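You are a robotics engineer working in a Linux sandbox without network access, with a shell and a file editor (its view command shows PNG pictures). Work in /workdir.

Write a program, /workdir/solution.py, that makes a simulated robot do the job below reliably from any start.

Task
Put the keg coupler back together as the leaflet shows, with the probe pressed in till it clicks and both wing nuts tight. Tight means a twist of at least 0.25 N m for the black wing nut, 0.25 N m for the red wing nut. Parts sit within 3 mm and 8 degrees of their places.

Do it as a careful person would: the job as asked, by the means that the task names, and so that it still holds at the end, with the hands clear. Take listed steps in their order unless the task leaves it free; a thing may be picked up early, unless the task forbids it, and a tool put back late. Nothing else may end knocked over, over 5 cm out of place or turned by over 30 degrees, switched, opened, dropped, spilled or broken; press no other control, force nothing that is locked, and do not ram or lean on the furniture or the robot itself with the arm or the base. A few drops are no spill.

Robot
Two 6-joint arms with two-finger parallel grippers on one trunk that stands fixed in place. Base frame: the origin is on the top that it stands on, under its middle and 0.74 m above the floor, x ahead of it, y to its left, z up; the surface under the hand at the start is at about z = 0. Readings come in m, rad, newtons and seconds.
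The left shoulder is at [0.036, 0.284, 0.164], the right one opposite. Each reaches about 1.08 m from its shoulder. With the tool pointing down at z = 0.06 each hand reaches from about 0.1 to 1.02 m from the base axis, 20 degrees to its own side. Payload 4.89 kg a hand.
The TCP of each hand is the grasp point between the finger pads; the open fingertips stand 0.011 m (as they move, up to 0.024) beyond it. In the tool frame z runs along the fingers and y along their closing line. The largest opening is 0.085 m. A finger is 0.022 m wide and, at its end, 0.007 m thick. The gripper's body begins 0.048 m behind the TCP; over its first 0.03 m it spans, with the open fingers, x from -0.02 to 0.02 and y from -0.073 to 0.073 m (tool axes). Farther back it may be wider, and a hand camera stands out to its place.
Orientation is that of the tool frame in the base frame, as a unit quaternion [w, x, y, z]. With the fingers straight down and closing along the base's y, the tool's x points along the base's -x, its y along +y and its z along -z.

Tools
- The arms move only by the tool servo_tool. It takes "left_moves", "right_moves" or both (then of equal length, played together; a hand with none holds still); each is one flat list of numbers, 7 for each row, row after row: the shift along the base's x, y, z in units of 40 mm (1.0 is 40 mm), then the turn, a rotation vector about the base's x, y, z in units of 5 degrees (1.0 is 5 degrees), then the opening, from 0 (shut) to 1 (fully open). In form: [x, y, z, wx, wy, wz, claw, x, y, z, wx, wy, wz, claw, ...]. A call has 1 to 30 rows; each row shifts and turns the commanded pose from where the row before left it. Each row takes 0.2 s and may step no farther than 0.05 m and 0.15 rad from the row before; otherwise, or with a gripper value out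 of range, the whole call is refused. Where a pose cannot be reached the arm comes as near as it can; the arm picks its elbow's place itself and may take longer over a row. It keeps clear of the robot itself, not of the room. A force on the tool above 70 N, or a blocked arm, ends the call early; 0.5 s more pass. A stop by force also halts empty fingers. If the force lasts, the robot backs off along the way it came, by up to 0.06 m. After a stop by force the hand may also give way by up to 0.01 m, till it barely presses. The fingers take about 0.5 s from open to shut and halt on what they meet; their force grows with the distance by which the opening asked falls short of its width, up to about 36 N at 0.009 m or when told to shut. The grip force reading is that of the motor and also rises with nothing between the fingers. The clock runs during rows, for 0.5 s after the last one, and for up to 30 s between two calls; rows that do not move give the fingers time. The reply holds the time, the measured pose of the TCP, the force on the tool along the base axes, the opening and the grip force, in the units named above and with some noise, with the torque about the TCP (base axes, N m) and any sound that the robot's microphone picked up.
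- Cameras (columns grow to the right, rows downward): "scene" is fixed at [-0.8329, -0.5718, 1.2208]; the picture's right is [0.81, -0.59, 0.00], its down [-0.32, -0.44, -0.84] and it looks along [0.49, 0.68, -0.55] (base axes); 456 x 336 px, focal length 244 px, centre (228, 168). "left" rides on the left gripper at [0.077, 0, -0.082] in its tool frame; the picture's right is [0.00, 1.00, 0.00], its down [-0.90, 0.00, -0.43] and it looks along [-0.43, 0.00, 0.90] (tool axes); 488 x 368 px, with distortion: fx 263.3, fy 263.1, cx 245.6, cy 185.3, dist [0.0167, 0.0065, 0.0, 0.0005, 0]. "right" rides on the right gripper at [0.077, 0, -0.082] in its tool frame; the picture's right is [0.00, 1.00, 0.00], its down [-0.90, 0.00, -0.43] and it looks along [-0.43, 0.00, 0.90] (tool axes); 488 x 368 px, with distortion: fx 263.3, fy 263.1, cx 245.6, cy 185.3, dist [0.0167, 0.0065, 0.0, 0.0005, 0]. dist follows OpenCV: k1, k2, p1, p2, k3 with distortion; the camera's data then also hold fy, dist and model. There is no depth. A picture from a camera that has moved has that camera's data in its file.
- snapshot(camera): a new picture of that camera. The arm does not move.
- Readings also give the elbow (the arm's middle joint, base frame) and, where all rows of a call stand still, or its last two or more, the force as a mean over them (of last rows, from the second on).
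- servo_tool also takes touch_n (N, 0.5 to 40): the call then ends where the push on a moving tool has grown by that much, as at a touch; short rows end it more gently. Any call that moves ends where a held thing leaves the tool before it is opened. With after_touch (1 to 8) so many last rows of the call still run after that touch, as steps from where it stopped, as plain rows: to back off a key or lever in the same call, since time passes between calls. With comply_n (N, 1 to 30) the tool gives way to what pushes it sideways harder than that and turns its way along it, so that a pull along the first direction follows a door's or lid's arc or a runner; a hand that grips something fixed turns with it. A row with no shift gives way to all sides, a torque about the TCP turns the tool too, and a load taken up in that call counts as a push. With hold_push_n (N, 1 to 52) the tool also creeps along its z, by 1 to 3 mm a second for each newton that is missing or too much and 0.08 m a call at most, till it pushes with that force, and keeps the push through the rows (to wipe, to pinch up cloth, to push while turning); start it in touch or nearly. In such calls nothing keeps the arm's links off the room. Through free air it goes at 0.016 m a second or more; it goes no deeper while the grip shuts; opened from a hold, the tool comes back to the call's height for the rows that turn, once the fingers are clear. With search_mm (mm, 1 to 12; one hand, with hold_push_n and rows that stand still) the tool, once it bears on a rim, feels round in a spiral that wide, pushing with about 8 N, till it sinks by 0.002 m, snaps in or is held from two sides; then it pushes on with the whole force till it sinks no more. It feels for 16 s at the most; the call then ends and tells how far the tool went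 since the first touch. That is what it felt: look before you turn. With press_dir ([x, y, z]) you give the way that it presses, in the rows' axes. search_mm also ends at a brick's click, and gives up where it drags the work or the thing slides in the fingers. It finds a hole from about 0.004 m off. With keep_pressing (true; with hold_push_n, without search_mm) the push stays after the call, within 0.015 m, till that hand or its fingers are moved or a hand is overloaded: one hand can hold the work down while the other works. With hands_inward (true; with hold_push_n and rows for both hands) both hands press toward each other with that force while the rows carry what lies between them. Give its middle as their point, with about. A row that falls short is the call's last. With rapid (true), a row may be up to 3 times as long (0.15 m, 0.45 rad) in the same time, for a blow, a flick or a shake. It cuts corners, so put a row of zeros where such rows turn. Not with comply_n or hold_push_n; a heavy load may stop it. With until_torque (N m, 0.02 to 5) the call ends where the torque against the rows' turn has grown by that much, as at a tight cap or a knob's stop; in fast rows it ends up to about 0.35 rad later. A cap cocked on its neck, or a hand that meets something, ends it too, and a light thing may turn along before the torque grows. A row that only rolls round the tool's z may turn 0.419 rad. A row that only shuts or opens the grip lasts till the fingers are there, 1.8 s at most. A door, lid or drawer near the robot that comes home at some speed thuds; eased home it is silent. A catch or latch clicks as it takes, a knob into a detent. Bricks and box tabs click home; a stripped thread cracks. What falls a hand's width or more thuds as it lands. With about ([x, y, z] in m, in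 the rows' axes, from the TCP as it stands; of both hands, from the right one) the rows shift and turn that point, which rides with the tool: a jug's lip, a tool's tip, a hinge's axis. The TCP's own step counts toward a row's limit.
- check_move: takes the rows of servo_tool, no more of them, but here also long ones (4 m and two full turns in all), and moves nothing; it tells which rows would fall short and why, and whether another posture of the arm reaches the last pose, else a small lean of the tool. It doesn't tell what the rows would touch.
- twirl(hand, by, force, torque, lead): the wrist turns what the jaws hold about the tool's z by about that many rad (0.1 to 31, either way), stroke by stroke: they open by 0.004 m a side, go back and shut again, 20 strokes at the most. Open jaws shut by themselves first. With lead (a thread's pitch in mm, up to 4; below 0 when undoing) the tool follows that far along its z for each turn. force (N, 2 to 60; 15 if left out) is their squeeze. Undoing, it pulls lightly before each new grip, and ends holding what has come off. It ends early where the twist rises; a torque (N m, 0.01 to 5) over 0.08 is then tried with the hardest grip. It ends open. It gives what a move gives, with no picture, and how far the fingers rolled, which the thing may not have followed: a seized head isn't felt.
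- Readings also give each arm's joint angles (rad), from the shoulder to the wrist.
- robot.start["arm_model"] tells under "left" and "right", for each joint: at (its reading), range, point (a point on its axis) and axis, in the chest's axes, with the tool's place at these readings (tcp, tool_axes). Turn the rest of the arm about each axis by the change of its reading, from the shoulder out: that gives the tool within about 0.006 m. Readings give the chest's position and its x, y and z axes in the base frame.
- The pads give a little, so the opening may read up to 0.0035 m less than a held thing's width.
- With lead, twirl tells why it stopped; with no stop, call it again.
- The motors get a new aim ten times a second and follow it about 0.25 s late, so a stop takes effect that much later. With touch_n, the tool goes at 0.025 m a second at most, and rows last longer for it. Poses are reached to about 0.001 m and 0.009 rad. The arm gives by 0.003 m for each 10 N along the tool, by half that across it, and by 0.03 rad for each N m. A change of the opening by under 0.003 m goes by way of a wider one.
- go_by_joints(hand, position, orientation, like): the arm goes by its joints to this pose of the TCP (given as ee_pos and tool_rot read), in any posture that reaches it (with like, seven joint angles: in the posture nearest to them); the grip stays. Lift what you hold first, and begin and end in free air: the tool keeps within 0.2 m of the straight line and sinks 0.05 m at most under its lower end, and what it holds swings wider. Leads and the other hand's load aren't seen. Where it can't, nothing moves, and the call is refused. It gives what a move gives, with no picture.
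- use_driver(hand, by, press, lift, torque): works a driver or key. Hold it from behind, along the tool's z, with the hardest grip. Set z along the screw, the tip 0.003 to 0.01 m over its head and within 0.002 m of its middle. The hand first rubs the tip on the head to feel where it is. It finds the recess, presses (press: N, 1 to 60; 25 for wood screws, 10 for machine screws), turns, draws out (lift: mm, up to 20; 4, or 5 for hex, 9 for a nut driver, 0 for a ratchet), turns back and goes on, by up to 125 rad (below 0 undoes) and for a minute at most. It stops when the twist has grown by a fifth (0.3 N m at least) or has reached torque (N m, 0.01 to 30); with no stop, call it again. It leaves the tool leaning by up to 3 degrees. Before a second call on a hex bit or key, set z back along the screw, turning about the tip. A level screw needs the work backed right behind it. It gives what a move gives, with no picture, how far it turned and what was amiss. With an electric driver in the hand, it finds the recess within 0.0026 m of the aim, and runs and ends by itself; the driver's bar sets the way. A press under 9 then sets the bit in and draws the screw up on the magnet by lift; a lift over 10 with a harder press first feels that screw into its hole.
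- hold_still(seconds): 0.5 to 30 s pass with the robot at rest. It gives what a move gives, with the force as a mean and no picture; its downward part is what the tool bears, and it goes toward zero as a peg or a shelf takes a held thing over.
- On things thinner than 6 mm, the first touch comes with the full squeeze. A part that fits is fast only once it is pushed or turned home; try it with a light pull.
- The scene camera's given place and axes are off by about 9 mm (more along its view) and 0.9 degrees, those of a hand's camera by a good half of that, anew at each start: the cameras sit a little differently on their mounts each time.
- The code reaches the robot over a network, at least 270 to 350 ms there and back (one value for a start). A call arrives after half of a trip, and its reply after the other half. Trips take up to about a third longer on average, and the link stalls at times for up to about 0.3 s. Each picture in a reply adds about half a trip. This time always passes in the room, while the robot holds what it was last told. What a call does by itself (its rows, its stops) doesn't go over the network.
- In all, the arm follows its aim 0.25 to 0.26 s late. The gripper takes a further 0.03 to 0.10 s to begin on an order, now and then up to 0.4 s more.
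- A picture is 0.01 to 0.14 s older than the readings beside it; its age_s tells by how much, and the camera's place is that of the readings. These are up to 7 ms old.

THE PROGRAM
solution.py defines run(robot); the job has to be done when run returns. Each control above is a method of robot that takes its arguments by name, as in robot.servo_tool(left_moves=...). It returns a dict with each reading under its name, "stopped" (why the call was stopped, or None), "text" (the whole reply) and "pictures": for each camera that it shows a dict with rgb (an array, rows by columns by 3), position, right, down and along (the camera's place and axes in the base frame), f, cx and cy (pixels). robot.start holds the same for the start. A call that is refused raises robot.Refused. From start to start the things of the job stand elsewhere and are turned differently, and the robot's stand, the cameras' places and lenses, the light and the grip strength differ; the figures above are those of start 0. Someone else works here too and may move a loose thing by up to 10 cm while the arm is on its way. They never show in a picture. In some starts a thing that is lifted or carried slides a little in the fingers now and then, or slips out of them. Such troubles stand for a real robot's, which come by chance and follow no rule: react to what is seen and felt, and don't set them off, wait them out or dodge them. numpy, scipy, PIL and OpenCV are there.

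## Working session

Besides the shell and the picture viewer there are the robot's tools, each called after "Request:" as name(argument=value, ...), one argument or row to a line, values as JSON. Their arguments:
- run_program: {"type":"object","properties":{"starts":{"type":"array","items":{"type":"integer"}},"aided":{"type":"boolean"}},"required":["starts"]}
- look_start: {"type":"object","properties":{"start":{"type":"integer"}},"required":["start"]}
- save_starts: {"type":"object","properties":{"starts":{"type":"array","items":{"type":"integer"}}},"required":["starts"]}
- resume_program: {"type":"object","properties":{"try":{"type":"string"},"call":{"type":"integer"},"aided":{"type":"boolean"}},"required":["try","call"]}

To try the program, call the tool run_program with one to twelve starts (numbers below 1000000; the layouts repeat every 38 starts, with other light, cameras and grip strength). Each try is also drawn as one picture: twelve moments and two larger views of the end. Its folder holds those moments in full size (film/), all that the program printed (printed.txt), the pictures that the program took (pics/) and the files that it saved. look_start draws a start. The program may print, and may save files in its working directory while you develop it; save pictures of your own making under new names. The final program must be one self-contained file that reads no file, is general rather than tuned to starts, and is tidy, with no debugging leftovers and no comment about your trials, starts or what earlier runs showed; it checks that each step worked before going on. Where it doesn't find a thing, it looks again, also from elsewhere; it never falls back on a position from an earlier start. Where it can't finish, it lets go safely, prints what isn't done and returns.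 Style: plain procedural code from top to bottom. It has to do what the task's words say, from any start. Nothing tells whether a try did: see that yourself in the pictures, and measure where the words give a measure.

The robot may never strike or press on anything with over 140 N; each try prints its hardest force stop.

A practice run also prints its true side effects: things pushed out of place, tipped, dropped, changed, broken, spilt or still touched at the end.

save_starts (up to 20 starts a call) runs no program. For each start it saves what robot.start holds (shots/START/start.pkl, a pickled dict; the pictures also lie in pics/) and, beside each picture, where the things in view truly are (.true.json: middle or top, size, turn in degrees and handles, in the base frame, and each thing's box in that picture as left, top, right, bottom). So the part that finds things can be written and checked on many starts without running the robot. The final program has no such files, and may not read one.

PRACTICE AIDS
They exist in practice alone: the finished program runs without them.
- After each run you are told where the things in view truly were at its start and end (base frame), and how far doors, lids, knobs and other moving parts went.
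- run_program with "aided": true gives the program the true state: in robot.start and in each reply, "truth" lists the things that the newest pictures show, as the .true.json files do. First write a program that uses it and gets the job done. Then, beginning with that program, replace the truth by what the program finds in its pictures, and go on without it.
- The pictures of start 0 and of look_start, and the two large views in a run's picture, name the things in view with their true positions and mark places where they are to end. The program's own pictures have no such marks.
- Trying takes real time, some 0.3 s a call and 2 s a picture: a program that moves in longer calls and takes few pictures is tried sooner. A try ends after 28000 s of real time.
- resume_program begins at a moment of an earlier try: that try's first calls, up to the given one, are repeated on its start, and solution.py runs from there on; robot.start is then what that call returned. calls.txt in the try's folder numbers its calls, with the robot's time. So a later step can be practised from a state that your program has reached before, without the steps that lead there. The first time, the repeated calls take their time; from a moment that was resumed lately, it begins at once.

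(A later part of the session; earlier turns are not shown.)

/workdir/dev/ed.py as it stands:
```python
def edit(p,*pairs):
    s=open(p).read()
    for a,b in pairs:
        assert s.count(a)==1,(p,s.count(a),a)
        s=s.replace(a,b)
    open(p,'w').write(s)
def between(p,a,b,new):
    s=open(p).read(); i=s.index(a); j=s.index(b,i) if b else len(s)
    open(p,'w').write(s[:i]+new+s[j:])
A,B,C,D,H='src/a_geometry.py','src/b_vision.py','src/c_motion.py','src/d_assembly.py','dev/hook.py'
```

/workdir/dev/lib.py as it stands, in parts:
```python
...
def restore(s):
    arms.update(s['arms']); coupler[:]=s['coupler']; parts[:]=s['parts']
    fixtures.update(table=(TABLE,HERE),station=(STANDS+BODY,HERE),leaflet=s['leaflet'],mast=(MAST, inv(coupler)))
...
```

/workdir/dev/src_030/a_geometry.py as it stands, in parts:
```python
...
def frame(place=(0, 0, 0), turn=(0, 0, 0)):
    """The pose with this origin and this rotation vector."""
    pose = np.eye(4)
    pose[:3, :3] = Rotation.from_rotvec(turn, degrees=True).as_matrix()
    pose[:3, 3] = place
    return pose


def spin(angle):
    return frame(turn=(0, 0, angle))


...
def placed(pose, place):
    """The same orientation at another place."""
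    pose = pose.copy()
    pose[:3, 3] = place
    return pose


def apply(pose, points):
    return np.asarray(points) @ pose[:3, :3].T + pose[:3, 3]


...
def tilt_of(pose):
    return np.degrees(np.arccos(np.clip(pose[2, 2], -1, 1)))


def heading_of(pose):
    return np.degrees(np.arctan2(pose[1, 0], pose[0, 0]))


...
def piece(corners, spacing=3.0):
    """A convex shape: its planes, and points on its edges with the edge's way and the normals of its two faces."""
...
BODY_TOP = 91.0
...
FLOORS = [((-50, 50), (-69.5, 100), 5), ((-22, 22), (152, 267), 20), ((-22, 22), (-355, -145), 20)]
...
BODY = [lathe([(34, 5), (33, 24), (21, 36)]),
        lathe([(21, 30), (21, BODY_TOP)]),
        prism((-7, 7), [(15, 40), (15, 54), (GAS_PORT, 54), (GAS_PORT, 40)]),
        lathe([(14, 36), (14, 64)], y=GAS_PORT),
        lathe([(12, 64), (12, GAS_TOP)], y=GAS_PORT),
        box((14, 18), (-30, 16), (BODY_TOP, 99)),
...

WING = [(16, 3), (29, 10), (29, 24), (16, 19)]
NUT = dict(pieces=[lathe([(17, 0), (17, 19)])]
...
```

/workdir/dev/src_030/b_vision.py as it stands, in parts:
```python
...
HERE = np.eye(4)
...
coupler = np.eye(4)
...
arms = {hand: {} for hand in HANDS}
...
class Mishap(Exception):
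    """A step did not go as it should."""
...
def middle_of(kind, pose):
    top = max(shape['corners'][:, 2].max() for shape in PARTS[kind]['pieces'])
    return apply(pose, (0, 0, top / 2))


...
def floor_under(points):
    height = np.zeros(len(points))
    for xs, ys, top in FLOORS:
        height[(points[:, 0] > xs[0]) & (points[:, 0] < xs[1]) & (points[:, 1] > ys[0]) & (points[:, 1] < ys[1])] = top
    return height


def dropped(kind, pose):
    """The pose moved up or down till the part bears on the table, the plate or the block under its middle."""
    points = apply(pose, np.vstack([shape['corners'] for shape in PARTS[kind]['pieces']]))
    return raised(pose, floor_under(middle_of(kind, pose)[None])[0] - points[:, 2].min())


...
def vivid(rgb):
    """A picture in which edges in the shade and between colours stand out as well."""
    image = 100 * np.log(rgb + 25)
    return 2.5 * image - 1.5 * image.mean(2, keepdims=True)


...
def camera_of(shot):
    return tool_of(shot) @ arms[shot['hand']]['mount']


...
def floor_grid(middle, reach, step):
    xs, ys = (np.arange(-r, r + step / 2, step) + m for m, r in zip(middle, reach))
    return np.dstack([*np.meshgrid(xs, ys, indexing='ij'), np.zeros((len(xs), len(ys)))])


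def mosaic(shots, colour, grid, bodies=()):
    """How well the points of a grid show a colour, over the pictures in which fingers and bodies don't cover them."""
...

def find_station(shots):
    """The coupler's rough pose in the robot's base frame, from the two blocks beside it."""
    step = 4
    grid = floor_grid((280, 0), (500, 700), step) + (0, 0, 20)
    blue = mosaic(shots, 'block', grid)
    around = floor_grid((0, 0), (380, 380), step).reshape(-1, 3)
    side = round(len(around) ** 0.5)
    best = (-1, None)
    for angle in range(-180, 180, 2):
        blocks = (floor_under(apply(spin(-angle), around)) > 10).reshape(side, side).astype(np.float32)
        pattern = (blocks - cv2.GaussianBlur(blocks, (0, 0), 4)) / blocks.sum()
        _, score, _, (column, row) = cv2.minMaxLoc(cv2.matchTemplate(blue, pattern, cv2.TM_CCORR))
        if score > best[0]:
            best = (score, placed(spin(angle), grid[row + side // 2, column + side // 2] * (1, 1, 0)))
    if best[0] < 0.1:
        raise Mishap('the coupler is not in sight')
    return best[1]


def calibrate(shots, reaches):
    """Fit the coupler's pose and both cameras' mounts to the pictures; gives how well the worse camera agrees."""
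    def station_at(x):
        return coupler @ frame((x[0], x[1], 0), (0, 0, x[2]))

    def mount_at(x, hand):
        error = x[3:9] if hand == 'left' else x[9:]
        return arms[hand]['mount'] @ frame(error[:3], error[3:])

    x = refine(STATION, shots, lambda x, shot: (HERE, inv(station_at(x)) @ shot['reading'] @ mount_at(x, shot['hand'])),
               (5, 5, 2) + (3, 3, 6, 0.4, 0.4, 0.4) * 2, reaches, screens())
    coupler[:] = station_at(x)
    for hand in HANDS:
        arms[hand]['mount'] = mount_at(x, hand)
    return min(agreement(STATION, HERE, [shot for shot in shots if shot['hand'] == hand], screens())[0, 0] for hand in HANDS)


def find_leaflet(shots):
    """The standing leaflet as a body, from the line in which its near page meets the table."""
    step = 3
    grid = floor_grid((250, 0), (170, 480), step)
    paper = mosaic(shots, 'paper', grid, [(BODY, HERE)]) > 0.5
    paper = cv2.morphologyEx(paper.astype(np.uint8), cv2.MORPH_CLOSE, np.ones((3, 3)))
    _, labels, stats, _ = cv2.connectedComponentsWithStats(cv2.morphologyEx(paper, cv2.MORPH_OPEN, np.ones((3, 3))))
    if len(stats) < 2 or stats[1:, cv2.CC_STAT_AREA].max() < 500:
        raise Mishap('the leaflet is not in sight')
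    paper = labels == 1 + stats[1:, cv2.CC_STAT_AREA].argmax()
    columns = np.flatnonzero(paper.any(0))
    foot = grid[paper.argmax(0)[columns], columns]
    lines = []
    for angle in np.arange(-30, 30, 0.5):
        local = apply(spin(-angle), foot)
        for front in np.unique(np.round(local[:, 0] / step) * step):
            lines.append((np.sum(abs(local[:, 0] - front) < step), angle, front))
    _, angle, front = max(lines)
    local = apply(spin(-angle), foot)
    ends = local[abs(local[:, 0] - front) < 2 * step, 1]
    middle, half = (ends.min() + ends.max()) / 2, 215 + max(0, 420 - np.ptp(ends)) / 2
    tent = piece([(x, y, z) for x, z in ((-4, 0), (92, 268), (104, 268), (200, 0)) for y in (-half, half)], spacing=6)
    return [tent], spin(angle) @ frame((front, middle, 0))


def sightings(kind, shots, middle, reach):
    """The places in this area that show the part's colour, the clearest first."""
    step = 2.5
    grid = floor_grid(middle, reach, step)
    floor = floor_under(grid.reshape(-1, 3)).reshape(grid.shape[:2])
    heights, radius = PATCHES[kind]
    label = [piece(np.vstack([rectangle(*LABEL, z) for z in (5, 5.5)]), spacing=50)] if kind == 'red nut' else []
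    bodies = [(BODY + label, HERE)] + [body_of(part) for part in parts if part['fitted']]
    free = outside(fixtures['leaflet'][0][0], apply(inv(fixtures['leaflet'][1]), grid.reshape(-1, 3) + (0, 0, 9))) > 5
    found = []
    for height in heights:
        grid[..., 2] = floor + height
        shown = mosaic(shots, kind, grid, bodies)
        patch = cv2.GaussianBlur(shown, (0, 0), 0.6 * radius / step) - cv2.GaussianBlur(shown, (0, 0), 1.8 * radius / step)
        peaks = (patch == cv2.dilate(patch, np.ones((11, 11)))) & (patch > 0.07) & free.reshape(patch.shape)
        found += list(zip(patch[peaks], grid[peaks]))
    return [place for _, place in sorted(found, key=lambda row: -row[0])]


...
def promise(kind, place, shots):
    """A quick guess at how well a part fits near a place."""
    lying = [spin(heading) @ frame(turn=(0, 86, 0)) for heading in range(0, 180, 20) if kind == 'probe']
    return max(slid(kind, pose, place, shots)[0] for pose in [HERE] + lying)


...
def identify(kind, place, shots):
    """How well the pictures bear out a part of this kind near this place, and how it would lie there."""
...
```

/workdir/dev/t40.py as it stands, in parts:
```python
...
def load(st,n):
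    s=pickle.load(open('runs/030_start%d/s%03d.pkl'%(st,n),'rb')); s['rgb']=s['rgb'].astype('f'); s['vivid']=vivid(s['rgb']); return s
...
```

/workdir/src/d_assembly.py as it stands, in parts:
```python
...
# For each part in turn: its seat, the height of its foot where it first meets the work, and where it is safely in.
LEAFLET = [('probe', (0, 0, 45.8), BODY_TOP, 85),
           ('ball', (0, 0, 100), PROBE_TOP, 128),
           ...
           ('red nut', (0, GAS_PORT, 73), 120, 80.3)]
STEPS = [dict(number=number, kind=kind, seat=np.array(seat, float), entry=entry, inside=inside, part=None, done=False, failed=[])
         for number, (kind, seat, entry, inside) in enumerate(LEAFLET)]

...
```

View /workdir/v/a.png

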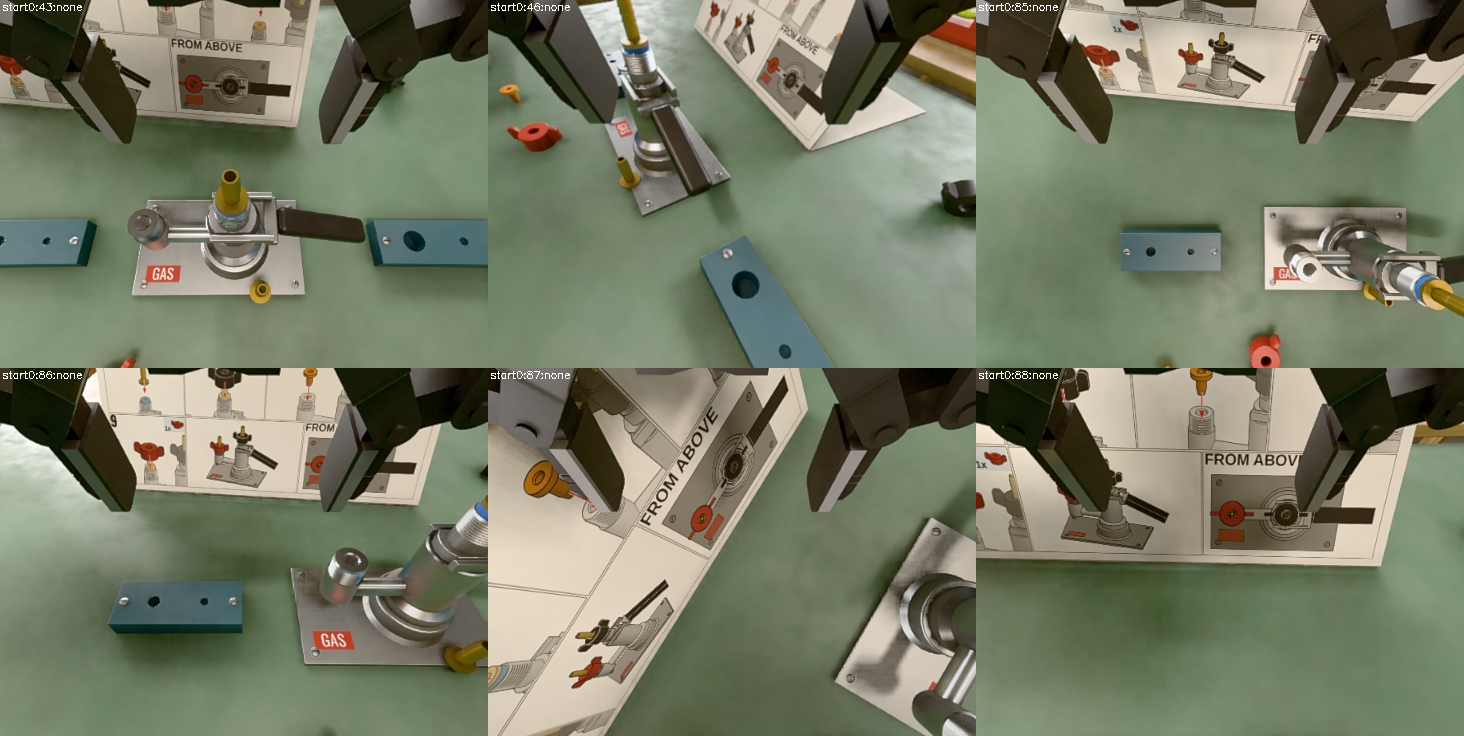

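```bash
cd /workdir && cat > dev/t53.py <<'E'
exec(open('dev/lib.py').read())
for d in sorted(glob.glob('runs/02[89]_*')+glob.glob('runs/03*')):
    try: s=pickle.load(open(d+'/s014.pkl','rb'))
    except Exception: continue
    restore(s)
    t=[t for n in range(6) for t in pickle.load(open(d+'/s%03d.pkl'%n,'rb'))['truth'] if t['name']=='leaflet'][0]
    T=inv(coupler)@frame(np.array(t['centre'])*(1000,1000,0),(0,0,t['yaw']+90))@frame((-96.5,0,0))
    L=s['leaflet']; c=apply(inv(T)@L[1],L[0][0]['corners']); f=c[(c[:,2]<1)]; f=f[np.argsort(f[:,0])[:2]]; f=f[np.argsort(f[:,1])]
    print(d[5:], T[:2,3].round(), round(heading_of(T)), f[:,:2].round().ravel(), arms['left']['table'].round(), arms['right']['table'].round())
E
python dev/t53.py
```

```text
028_start0 [172. 129.] -5 [  88. -385.  104.  250.] [ 97. 112.  85.] [ 93. 109.  84.]
028_start1 [205. -35.] -1 [   1. -216.    5.  217.] [78. 93. 74.] [ 92. 114.  93.]
028_start3 [171. -22.] -7 [ 140. -201.   44.  272.] [125. 138. 106.] [ 94. 106.  79.]
028_start4 [164. -33.] -3 [   1. -213.    1.  217.] [72. 92. 78.] [68. 86. 70.]
028_start5 [181.  43.] -8 [   2. -313.    3.  277.] [ 99. 111.  77.] [ 93. 100.  69.]
028_start6 [147. 106.] -7 [   1. -216.    1.  214.] [80. 90. 62.] [81. 91. 66.]
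028_start8 [155. 116.] -3 [  -1. -213.    3.  217.] [102. 120.  97.] [ 86. 108.  89.]
028_start9 [169.  56.] -8 [   2. -215.   -2.  215.] [70. 86. 65.] [71. 81. 59.]
029_start11 [190.   1.] -3 [   1. -219.    1.  211.] [76. 94. 70.] [77. 92. 66.]
029_start12 [167.  54.] 5 [  -1. -214.   -0.  217.] [ 99. 113.  87.] [85. 97. 74.]
029_start14 [173. -66.] -7 [   7. -219.   -1.  215.] [103. 111.  81.] [ 91. 100.  72.]
029_start17 [180.  50.] 3 [   3. -322.    2.  216.] [ 90. 101.  74.] [80. 97. 73.]
029_start18 [178. -38.] 6 [   3. -309.    3.  318.] [81. 95. 68.] [72. 84. 59.]
029_start19 [169.  15.] 5 [   2. -215.   -1.  215.] [66. 77. 55.] [78. 89. 64.]
029_start6 [147. 106.] -7 [   1. -216.    1.  214.] [81. 91. 62.] [82. 91. 66.]
029_start7 [161.  36.] -4 [   0. -323.    0.  217.] [116. 130. 101.] [111. 126.  98.]
029_start8 [155. 116.] -3 [   0. -216.    0.  216.] [103. 121.  98.] [ 87. 110.  91.]
029_start9 [169.  56.] -8 [   2. -215.   -1.  215.] [70. 87. 66.] [72. 83. 60.]
030_start10 [177.  33.] -5 [  -0. -367.    5.  218.] [112. 135. 101.] [ 92. 112.  84.]
030_start11 [191.   1.] -3 [  -1. -217.    3.  213.] [76. 93. 70.] [77. 92. 66.]
030_start12 [167.  53.] 5 [  -1. -214.   -0.  217.] [ 99. 113.  87.] [85. 96. 74.]
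030_start13 [ 148. -105.] -9 [   4. -216.    3.  214.] [119. 127.  94.] [120. 121.  84.]
030_start15 [165.  35.] -4 [   2. -331.    2.  213.] [ 86. 103.  77.] [77. 91. 66.]
030_start16 [203.  12.] -1 [  11. -446.   -6.  218.] [ 86. 101.  77.] [63. 79. 61.]
030_start2 [191. -19.] 3 [ 100. -315.  104.  181.] [72. 86. 65.] [ 86. 103.  78.]
030_start9 [169.  56.] -8 [   2. -218.   -2.  215.] [70. 86. 66.] [72. 83. 60.]
031_start0 [172. 129.] -5 [  86. -391.  107.  222.] [ 98. 113.  86.] [ 94. 111.  85.]
031_start10 [177.  33.] -5 [   0. -328.    5.  218.] [113. 135. 101.] [ 92. 112.  84.]
031_start11 [190.   1.] -3 [   1. -217.    1.  213.] [76. 93. 69.] [77. 92. 66.]
031_start13 [ 148. -105.] -9 [   4. -217.    4.  214.] [119. 127.  93.] [120. 121.  84.]
031_start15 [164.  35.] -4 [   3. -328.    2.  216.] [ 86. 103.  77.] [77. 92. 66.]
031_start16 [203.  12.] -1 [  11. -455.   -6.  215.] [ 86. 101.  77.] [63. 79. 61.]
031_start17 [181.  50.] 3 [   4. -217.   -0.  216.] [ 90. 101.  74.] [80. 97. 74.]
031_start2 [191. -20.] 3 [   6. -216.   -0.  384.] [71. 85. 64.] [ 85. 103.  78.]
031_start4 [164. -33.] -3 [   1. -213.    1.  217.] [71. 92. 77.] [69. 87. 71.]
031_start9 [169.  56.] -8 [   2. -218.   -2.  215.] [70. 86. 66.] [72. 83. 60.]
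```

```bash
cd /workdir && cat > dev/t54.py <<'E'
exec(open('dev/lib.py').read())
ims=[]
for d in sys.argv[1:]:
    S=[pickle.load(open('runs/%s/s%03d.pkl'%(d,n),'rb')) for n in range(15)]; restore(S[14]); S=S[:6]
    for s in S: s['rgb']=s['rgb'].astype('f')
    grid=floor_grid((250,0),(170,480),3)
    m=mosaic(S,'paper',grid,[(BODY,HERE)])
    row=[cv2.resize(s['rgb'][::-1,::-1,::-1].astype('u1'),(212,160),interpolation=cv2.INTER_AREA) for s in S]
    row.append(cv2.resize(cv2.cvtColor((m[::-1,::-1]*255).astype('u1'),cv2.COLOR_GRAY2BGR),(321,160)))
    ims.append(np.hstack(row))
cv2.imwrite('v/a.png',np.vstack(ims))
E
python dev/t54.py 031_start0 028_start3 030_start2 031_start16 029_start18 031_start4
```

```text
(no output)
```

View /workdir/v/a.png

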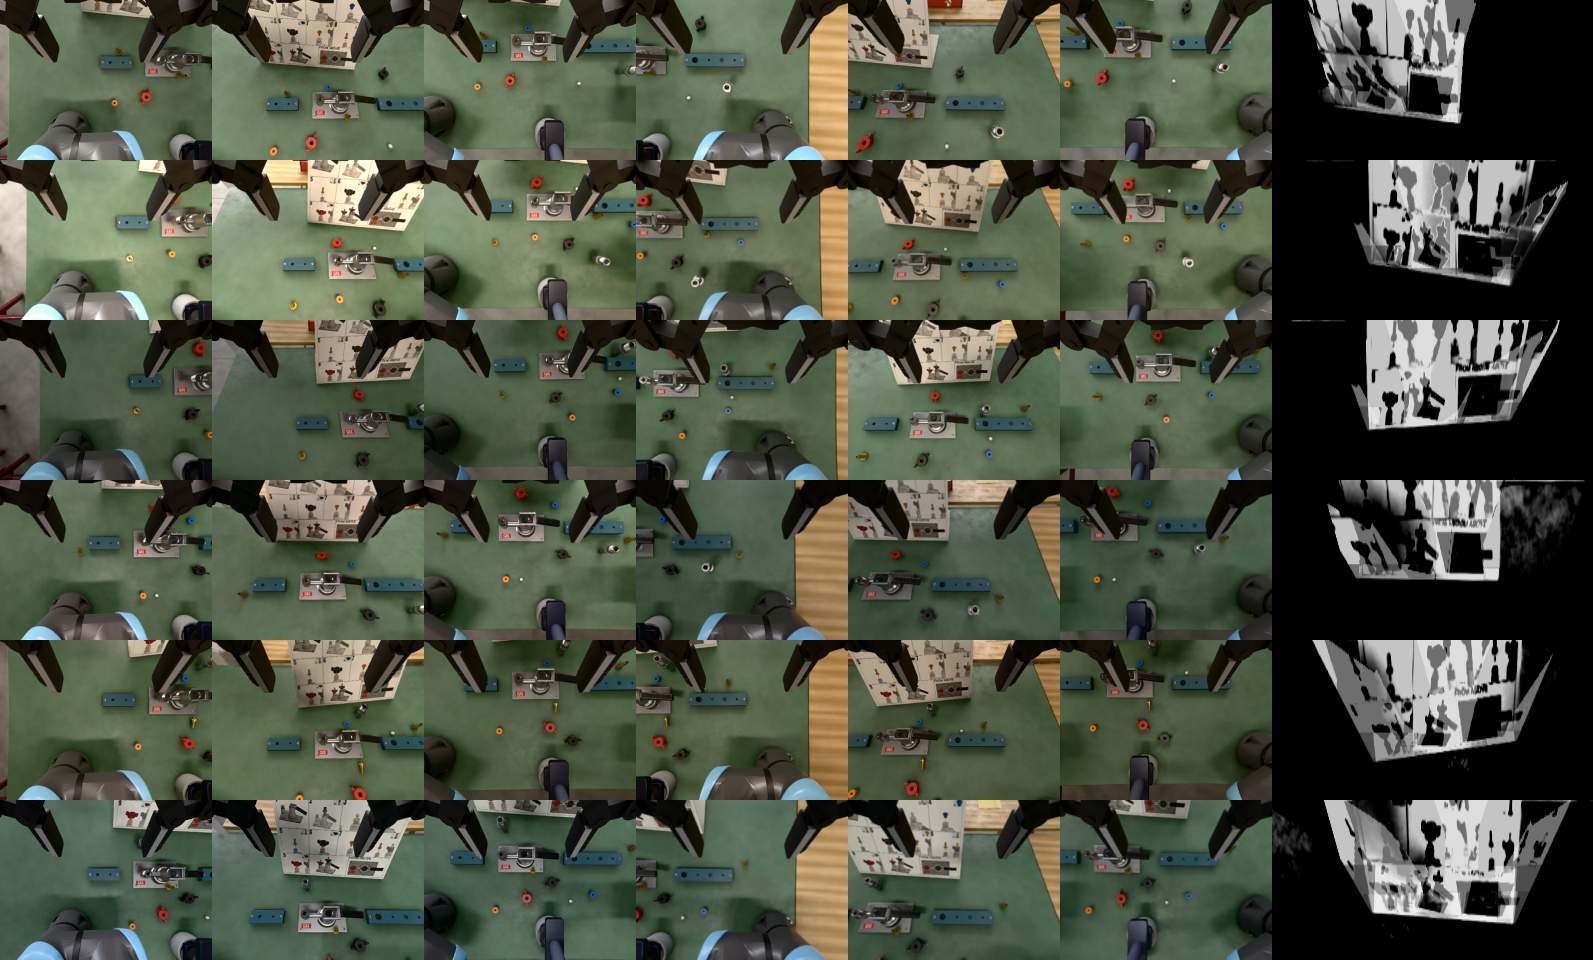

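```bash
cd /workdir && cat > /tmp/e.py <<'E'
exec(open('dev/ed.py').read())
between(B,'def find_station(shots):','def calibrate(','''def best_match(shots, colour, grid, pattern, reach, angles, bodies=()):
    """The score and the pose at which a pattern of weights, a function of places, best fits a colour on a level grid."""
    image = mosaic(shots, colour, grid, bodies)
    around = floor_grid((0, 0), reach, norm(grid[1, 0] - grid[0, 0]))
    matches = []
    for angle in angles:
        weights = pattern(apply(spin(-angle), around)).astype(np.float32)
        _, score, _, (column, row) = cv2.minMaxLoc(cv2.matchTemplate(image, weights, cv2.TM_CCORR))
        matches.append((score, placed(spin(angle), (grid[row, column] - around[0, 0]) * (1, 1, 0))))
    return max(matches, key=lambda match: match[0])


def blocks_pattern(places):
    blocks = (floor_under(places) > 10).astype(float)
    return (blocks - cv2.GaussianBlur(blocks, (0, 0), 4)) / blocks.sum()


def find_station(shots):
    """The coupler's rough pose in the robot's base frame, from the two blocks beside it."""
    grid = floor_grid((280, 0), (500, 700), 4) + (0, 0, 20)
    score, pose = best_match(shots, 'block', grid, blocks_pattern, (380, 380), range(-180, 180, 2))
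    if score < 0.1:
        raise Mishap('the coupler is not in sight')
    return pose


''')
between(B,'def find_leaflet(shots):','def sightings(','''def margin_pattern(places):
    """The leaflet's lower margin, with bare table in front of it and at its ends."""
    x, y = places[..., 0], abs(places[..., 1])
    margin = (0 <= x) & (x < 12) & (y < 210)
    near = (-12 <= x) & (x < 12) & (y < 250) & ~margin
    far = (-100 <= x) & (x < -12) & (y < 210)
    return margin / margin.sum() - (near / near.sum() + far / far.sum())


def find_leaflet(shots):
    """The standing leaflet as a body, from the line in which its near page meets the table."""
    grid = floor_grid((200, 0), (280, 600), 3)
    score, pose = best_match(shots, 'paper', grid, margin_pattern, (174, 264), np.arange(-20, 20.1, 0.5), [(BODY, HERE)])
    if score < 0.2:
        raise Mishap('the leaflet is not in sight')
    return LEAFLET, pose


''')
edit(B,('''    height = np.zeros(len(points))
    for xs, ys, top in FLOORS:
        height[(points[:, 0] > xs[0]) & (points[:, 0] < xs[1]) & (points[:, 1] > ys[0]) & (points[:, 1] < ys[1])] = top
    return height
''','''    x, y = points[..., 0], points[..., 1]
    return sum(top * ((xs[0] < x) & (x < xs[1]) & (ys[0] < y) & (y < ys[1])) for xs, ys, top in FLOORS)
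'''),
("floor_under(middle_of(kind, pose)[None])[0]","floor_under(middle_of(kind, pose))"),
("floor_under(grid.reshape(-1, 3)).reshape(grid.shape[:2])","floor_under(grid)"))
edit(A,('''WING = [(16, 3)''','''# The leaflet stands like a tent; its origin is the middle of its near foot.
LEAFLET = [piece([(x, y, z) for x, z in ((-6, 0), (90, 268), (104, 268), (200, 0)) for y in (-222, 222)], spacing=6)]

WING = [(16, 3)'''))
edit(D,("LEAFLET = [('probe', (0, 0, 45.8), BODY_TOP, 85),","ORDER = [('probe', (0, 0, 45.8), BODY_TOP, 85),"),("in enumerate(LEAFLET)]","in enumerate(ORDER)]"))
s=open(D).read()
i=s.index("ORDER = ["); j=s.index("STEPS = [")
s=s[:i]+s[i:j].replace('\n           (','\n         (')+s[j:]
open(D,'w').write(s)
E
python /tmp/e.py; cat > dev/t53.py <<'E'
exec(open('dev/lib.py').read())
_bm=best_match
def best_match(*a):
    r=_bm(*a); global SC; SC=r[0]; return r
for d in sorted(glob.glob('runs/02[89]_*')+glob.glob('runs/03*')):
    try: S=[pickle.load(open(d+'/s%03d.pkl'%n,'rb')) for n in range(7)]
    except Exception: continue
    restore(S[6]); S=S[:6]
    for s in S: s['rgb']=s['rgb'].astype('f')
    t=[t for s in S for t in s['truth'] if t['name']=='leaflet'][0]
    T=inv(coupler)@frame(np.array(t['centre'])*(1000,1000,0),(0,0,t['yaw']+90))@frame((-96.5,0,0))
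    t0=time.time(); L=find_leaflet(S); e=inv(T)@L[1]; sc=SC; t1=time.time()-t0
    c=coupler.copy(); coupler[:]=HERE; e2=inv(c)@find_station(S)
    print(d[5:], e[:2,3].round(), round(heading_of(e),1), round(sc,2), '%.1fs'%t1, e2[:2,3].round(), round(heading_of(e2),1), round(SC,2))
E
python dev/t53.py
```

```text
028_start0 [  4. -10.] -0.5 0.46 0.3s [ 1. -1.] -0.0 0.28
028_start1 [9. 1.] -0.4 0.7 0.3s [-2. -1.] -0.1 0.28
028_start3 [ 4. -6.] 0.6 0.5 0.3s [-2. -1.] -0.1 0.27
028_start4 [ 1. -3.] -0.0 0.75 0.3s [-0.  2.] 0.0 0.3
028_start5 [7. 5.] -0.1 0.61 0.3s [-1.  2.] 0.1 0.29
028_start6 [ 0. -5.] -0.0 0.76 0.3s [-0.  2.] 0.0 0.3
028_start8 [1. 9.] -0.5 0.72 0.3s [ 2. -0.] -0.0 0.28
028_start9 [3. 7.] 0.1 0.82 0.3s [-1.  2.] -0.1 0.29
029_start11 [ 2. -2.] -0.0 0.74 0.3s [-0.  1.] 0.0 0.29
029_start12 [ 2. -0.] -0.1 0.83 0.4s [1. 0.] 0.1 0.29
029_start14 [4. 0.] 0.6 0.65 0.4s [-2.  1.] -0.1 0.28
029_start17 [ 3. -4.] 0.0 0.68 0.4s [-2.  2.] -0.0 0.27
029_start18 [4. 2.] 0.0 0.59 0.3s [ 0. -1.] -0.0 0.29
029_start19 [5. 3.] 0.4 0.8 0.3s [ 1. -1.] 0.1 0.28
029_start6 [ 1. -5.] -0.0 0.75 0.3s [-1.  2.] 0.0 0.3
029_start7 [  5. -10.] 0.0 0.62 0.3s [-1.  1.] -0.0 0.3
029_start8 [ 3. 10.] -0.5 0.73 0.3s [-0. -1.] 0.0 0.3
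029_start9 [5. 3.] -0.0 0.83 0.3s [2. 2.] 0.0 0.27
030_start10 [ 4. -1.] -0.5 0.64 0.3s [ 1. -1.] 0.0 0.27
030_start11 [1. 0.] -0.0 0.73 0.3s [ 0. -1.] 0.0 0.29
030_start12 [ 3. -1.] -0.1 0.83 0.4s [0. 1.] 0.1 0.3
030_start13 [6. 2.] 0.2 0.74 0.4s [ 0. -1.] -0.2 0.3
030_start15 [ 6. -7.] -0.1 0.65 0.4s [-0.  0.] 0.1 0.3
030_start16 [-0.  4.] 0.4 0.59 0.4s [-2.  1.] 0.1 0.28
030_start2 [ 6. -2.] -0.5 0.59 0.4s [-1. -1.] -0.0 0.3
030_start9 [4. 6.] 0.0 0.82 0.4s [-1. -2.] -0.0 0.29
031_start0 [  3. -10.] -0.4 0.43 0.4s [-2. -1.] -0.1 0.26
031_start10 [5. 0.] -0.5 0.65 0.4s [0. 2.] -0.0 0.29
031_start11 [ 1. -1.] -0.0 0.74 0.4s [0. 0.] 0.0 0.29
031_start13 [6. 4.] 0.0 0.73 0.4s [ 0. -0.] -0.0 0.3
031_start15 [ 3. -4.] 0.1 0.65 0.4s [-1.  0.] -0.1 0.3
031_start16 [ 2. -2.] 1.0 0.59 0.4s [-1.  1.] 0.0 0.3
031_start17 [ 1. -3.] 0.5 0.7 0.4s [-1.  1.] -0.0 0.3
031_start2 [ 6. -2.] -0.4 0.58 0.3s [-0. -1.] -0.1 0.3
031_start4 [-0. -3.] -0.0 0.75 0.3s [1. 2.] 0.0 0.29
031_start9 [5. 3.] 0.1 0.83 0.3s [-2.  2.] -0.1 0.27
```

```bash
cd /workdir && sed -i 's/((-6, 0), (90, 268), (104, 268), (200, 0))/((-9, 0), (87, 268), (104, 268), (200, 0))/' src/a_geometry.py
cat > dev/t55.py <<'E'
exec(open('dev/lib.py').read())
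def load(d,ns):
    S=[pickle.load(open('runs/%s/s%03d.pkl'%(d,n),'rb')) for n in ns]; restore(S[-1])
    for s in S: s['rgb']=s['rgb'].astype('f'); s['vivid']=vivid(s['rgb'])
    return S
true=np.array((28,-60,17.))
for ns in ((17,18),(19,20),(21,22),(23,24),(25,26),(27,28)):
    S=load('031_start15',ns); print(ns,S[0]['by'][:4],[camera_of(s)[:3,3].round() for s in S])
    t=time.time()
    pl=sightings('probe',S,(-49,-145),(160,160))
    near=[(k,p.round(),round(promise('probe',p,S),2)) for k,p in enumerate(pl) if norm((p-true)[:2])<35]
    print(len(pl),near,np.sort([promise('probe',p,S) for p in pl[:40]])[::-1][:9].round(2),'%.1f'%(time.time()-t))
    t=time.time(); sc,pose=identify('probe',true,S); print('  at truth',round(sc,2),middle_of('probe',pose).round(),round(tilt_of(pose)),'%.1f'%(time.time()-t))
E
python dev/t55.py; grep -v "stroke\|seen_on_seat\|tighten" runs/031_start2/log.txt | cut -c1-170 | sed -n '/locate red nut/,$p' | head -32
```

```text
(17, 18) ['look_at', 'look_round', 'locate', 'g'] [array([ -49., -141.,  322.]), array([-216.,  -45.,  230.])]
29 [(2, array([ 44., -48.,  19.]), np.float64(0.21)), (7, array([ 14., -82.,  14.]), np.float64(0.2)), (13, array([ 26., -68.,  73.]), np.float64(0.28))] [0.28 0.24 0.23 0.23 0.22 0.22 0.21 0.21 0.2 ] 8.9
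  at truth 0.32 [ 28. -60.  18.] 86 6.8
(19, 20) ['overview', 'locate', 'g', 'do_step'] [array([-67., 367., 433.]), array([-102.,  196.,  435.])]
9 [(3, array([ 56., -42.,  14.]), np.float64(0.27))] [0.43 0.34 0.34 0.31 0.27 0.16 0.16 0.14 0.14] 2.0
  at truth 0.29 [ 27. -61.  18.] 86 3.3
(21, 22) ['overview', 'locate', 'g', 'do_step'] [array([-126.,  146.,  431.]), array([ 18., 445., 470.])]
7 [] [0.39 0.36 0.32 0.29 0.25 0.2  0.13] 1.2
  at truth 0.16 [ 23. -53.  18.] 86 1.9
(23, 24) ['overview', 'locate', 'g', 'do_step'] [array([-64., 223., 434.]), array([-110.,  188.,  455.])]
13 [(2, array([ 51., -42.,  14.]), np.float64(0.29))] [0.39 0.33 0.32 0.31 0.29 0.19 0.18 0.18 0.17] 4.5
  at truth 0.25 [ 26. -55.  22.] 80 5.3
(25, 26) ['overview', 'locate', 'g', 'do_step'] [array([ -66., -237.,  435.]), array([-104.,  -67.,  436.])]
19 [(5, array([ 46., -38.,  19.]), np.float64(0.34)), (9, array([ 26., -40.,  73.]), np.float64(0.4))] [0.4  0.38 0.34 0.33 0.31 0.31 0.29 0.29 0.29] 3.9
  at truth 0.24 [ 26. -60.  22.] 80 3.7
(27, 28) ['overview', 'locate', 'g', 'do_step'] [array([-125.,  -19.,  433.]), array([  15., -318.,  475.])]
23 [(8, array([ 46., -52.,  19.]), np.float64(0.25)), (10, array([ 24., -50.,  73.]), np.float64(0.37))] [0.39 0.37 0.29 0.27 0.27 0.27 0.27 0.25 0.24] 5.7
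  at truth 0.2 [ 27. -65.  18.] 86 3.8
1016 locate red nut s88 0.72 mid [118.1  15.2  12. ] T0 Y13 err [0.2 0.6 0. ] true T0 Y-167 known 8 real 1509
1025 reach_for right yaw -17 pitch 0 open 46 held [ 0.   0.  17.4]
1038 pick_up w34.3 g41 held [ 0.1  0.  29.2]
1042 DROPPING red nut [ 55.  45. 129.]
1044 servo [] None foot [ 55.2  45.1 129. ] F[0. 1. 0.] T0.01 w39.6 ['heard: thud']
1044 MISHAP in do_step : dropped on purpose s89
1085 locate red nut s95 0.64 mid [161.8  11.1  12.8] T164 Y-122 err [-0.1  0.6  0.8] true T161 Y56 known 8 real 1589
1096 reach_for right yaw -26 pitch 0 open 70 held [-3.5  0.  13.6]
1109 pick_up w58.2 g39 held [ 1.3  0.  -3. ]
1109 MISHAP in put_in : the red nut has to be taken in another grip s96
1122 servo [3]  asked foot [105.5   9.4  24.5] F[-0. -0.  1.] T0.03 w58.2 []
1126 set_down mid [105.5  20.   18.8] T118 Y-3 err [-56.4   9.5   6.8] true T161 Y56
1157 locate red nut s100 0.73 mid [113.4  42.5  12.1] T164 Y-12 err [0.4 0.9 0.1] true T161 Y167 known 8 real 1669
1169 reach_for right yaw 80 pitch -15 open 70 held [-0.  -0.  17.1]
1182 pick_up w58.1 g41 held [-9.8 -0.   1.6]
1182 MISHAP in put_in : the red nut has to be taken in another grip s101
1186 servo [] the held thing left the tool foot [117.7  24.7 147.7] F[ 1. -1. -0.] T-0.01 w49.2 ['heard: thud']
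1186 MISHAP in set_down : the right hand stopped: stopped in row 16 (right hand): the held thing left the tool; the commanded pose is now the measured one s101
1193 servo [3]  asked foot [117.9  24.7  35. ] F[-1.  0.  1.] T0.02 w49.2 []
1237 locate red nut s107 0.74 mid [132.2  50.3  12. ] T0 Y2 err [ 0.3 -0.2  0. ] true T0 Y2 known 8 real 1749
1246 reach_for right yaw 2 pitch 0 open 46 held [-0.   0.  17.4]
1259 pick_up w34.0 g41 held [-0.1  0.  29.5]
1265 regard_load s109 0.65 held [-0.7  0.1 31.3] yaw -60 mid [  1.4  71.8 152.5] T0 Y-61 err [ 0.4 -1.  -2.5] true T0 Y-60
1276 servo [3]  asked foot [ 0.5 71.2 76. ] F[-0.  0.  0.] T-0.01 w34.0 []
1506 servo [5, 0.18] the torque grew by the amount asked tcp [  0.2  72.3 101.7] F[ 1.  2. -0.] T-0.13 w33.7 []
1532 servo [23]  asked tcp [-20.4  98.2 105.1] F[-3.  0.  0.] T0.01 w0.0 []
1558 END real 2116 8
```

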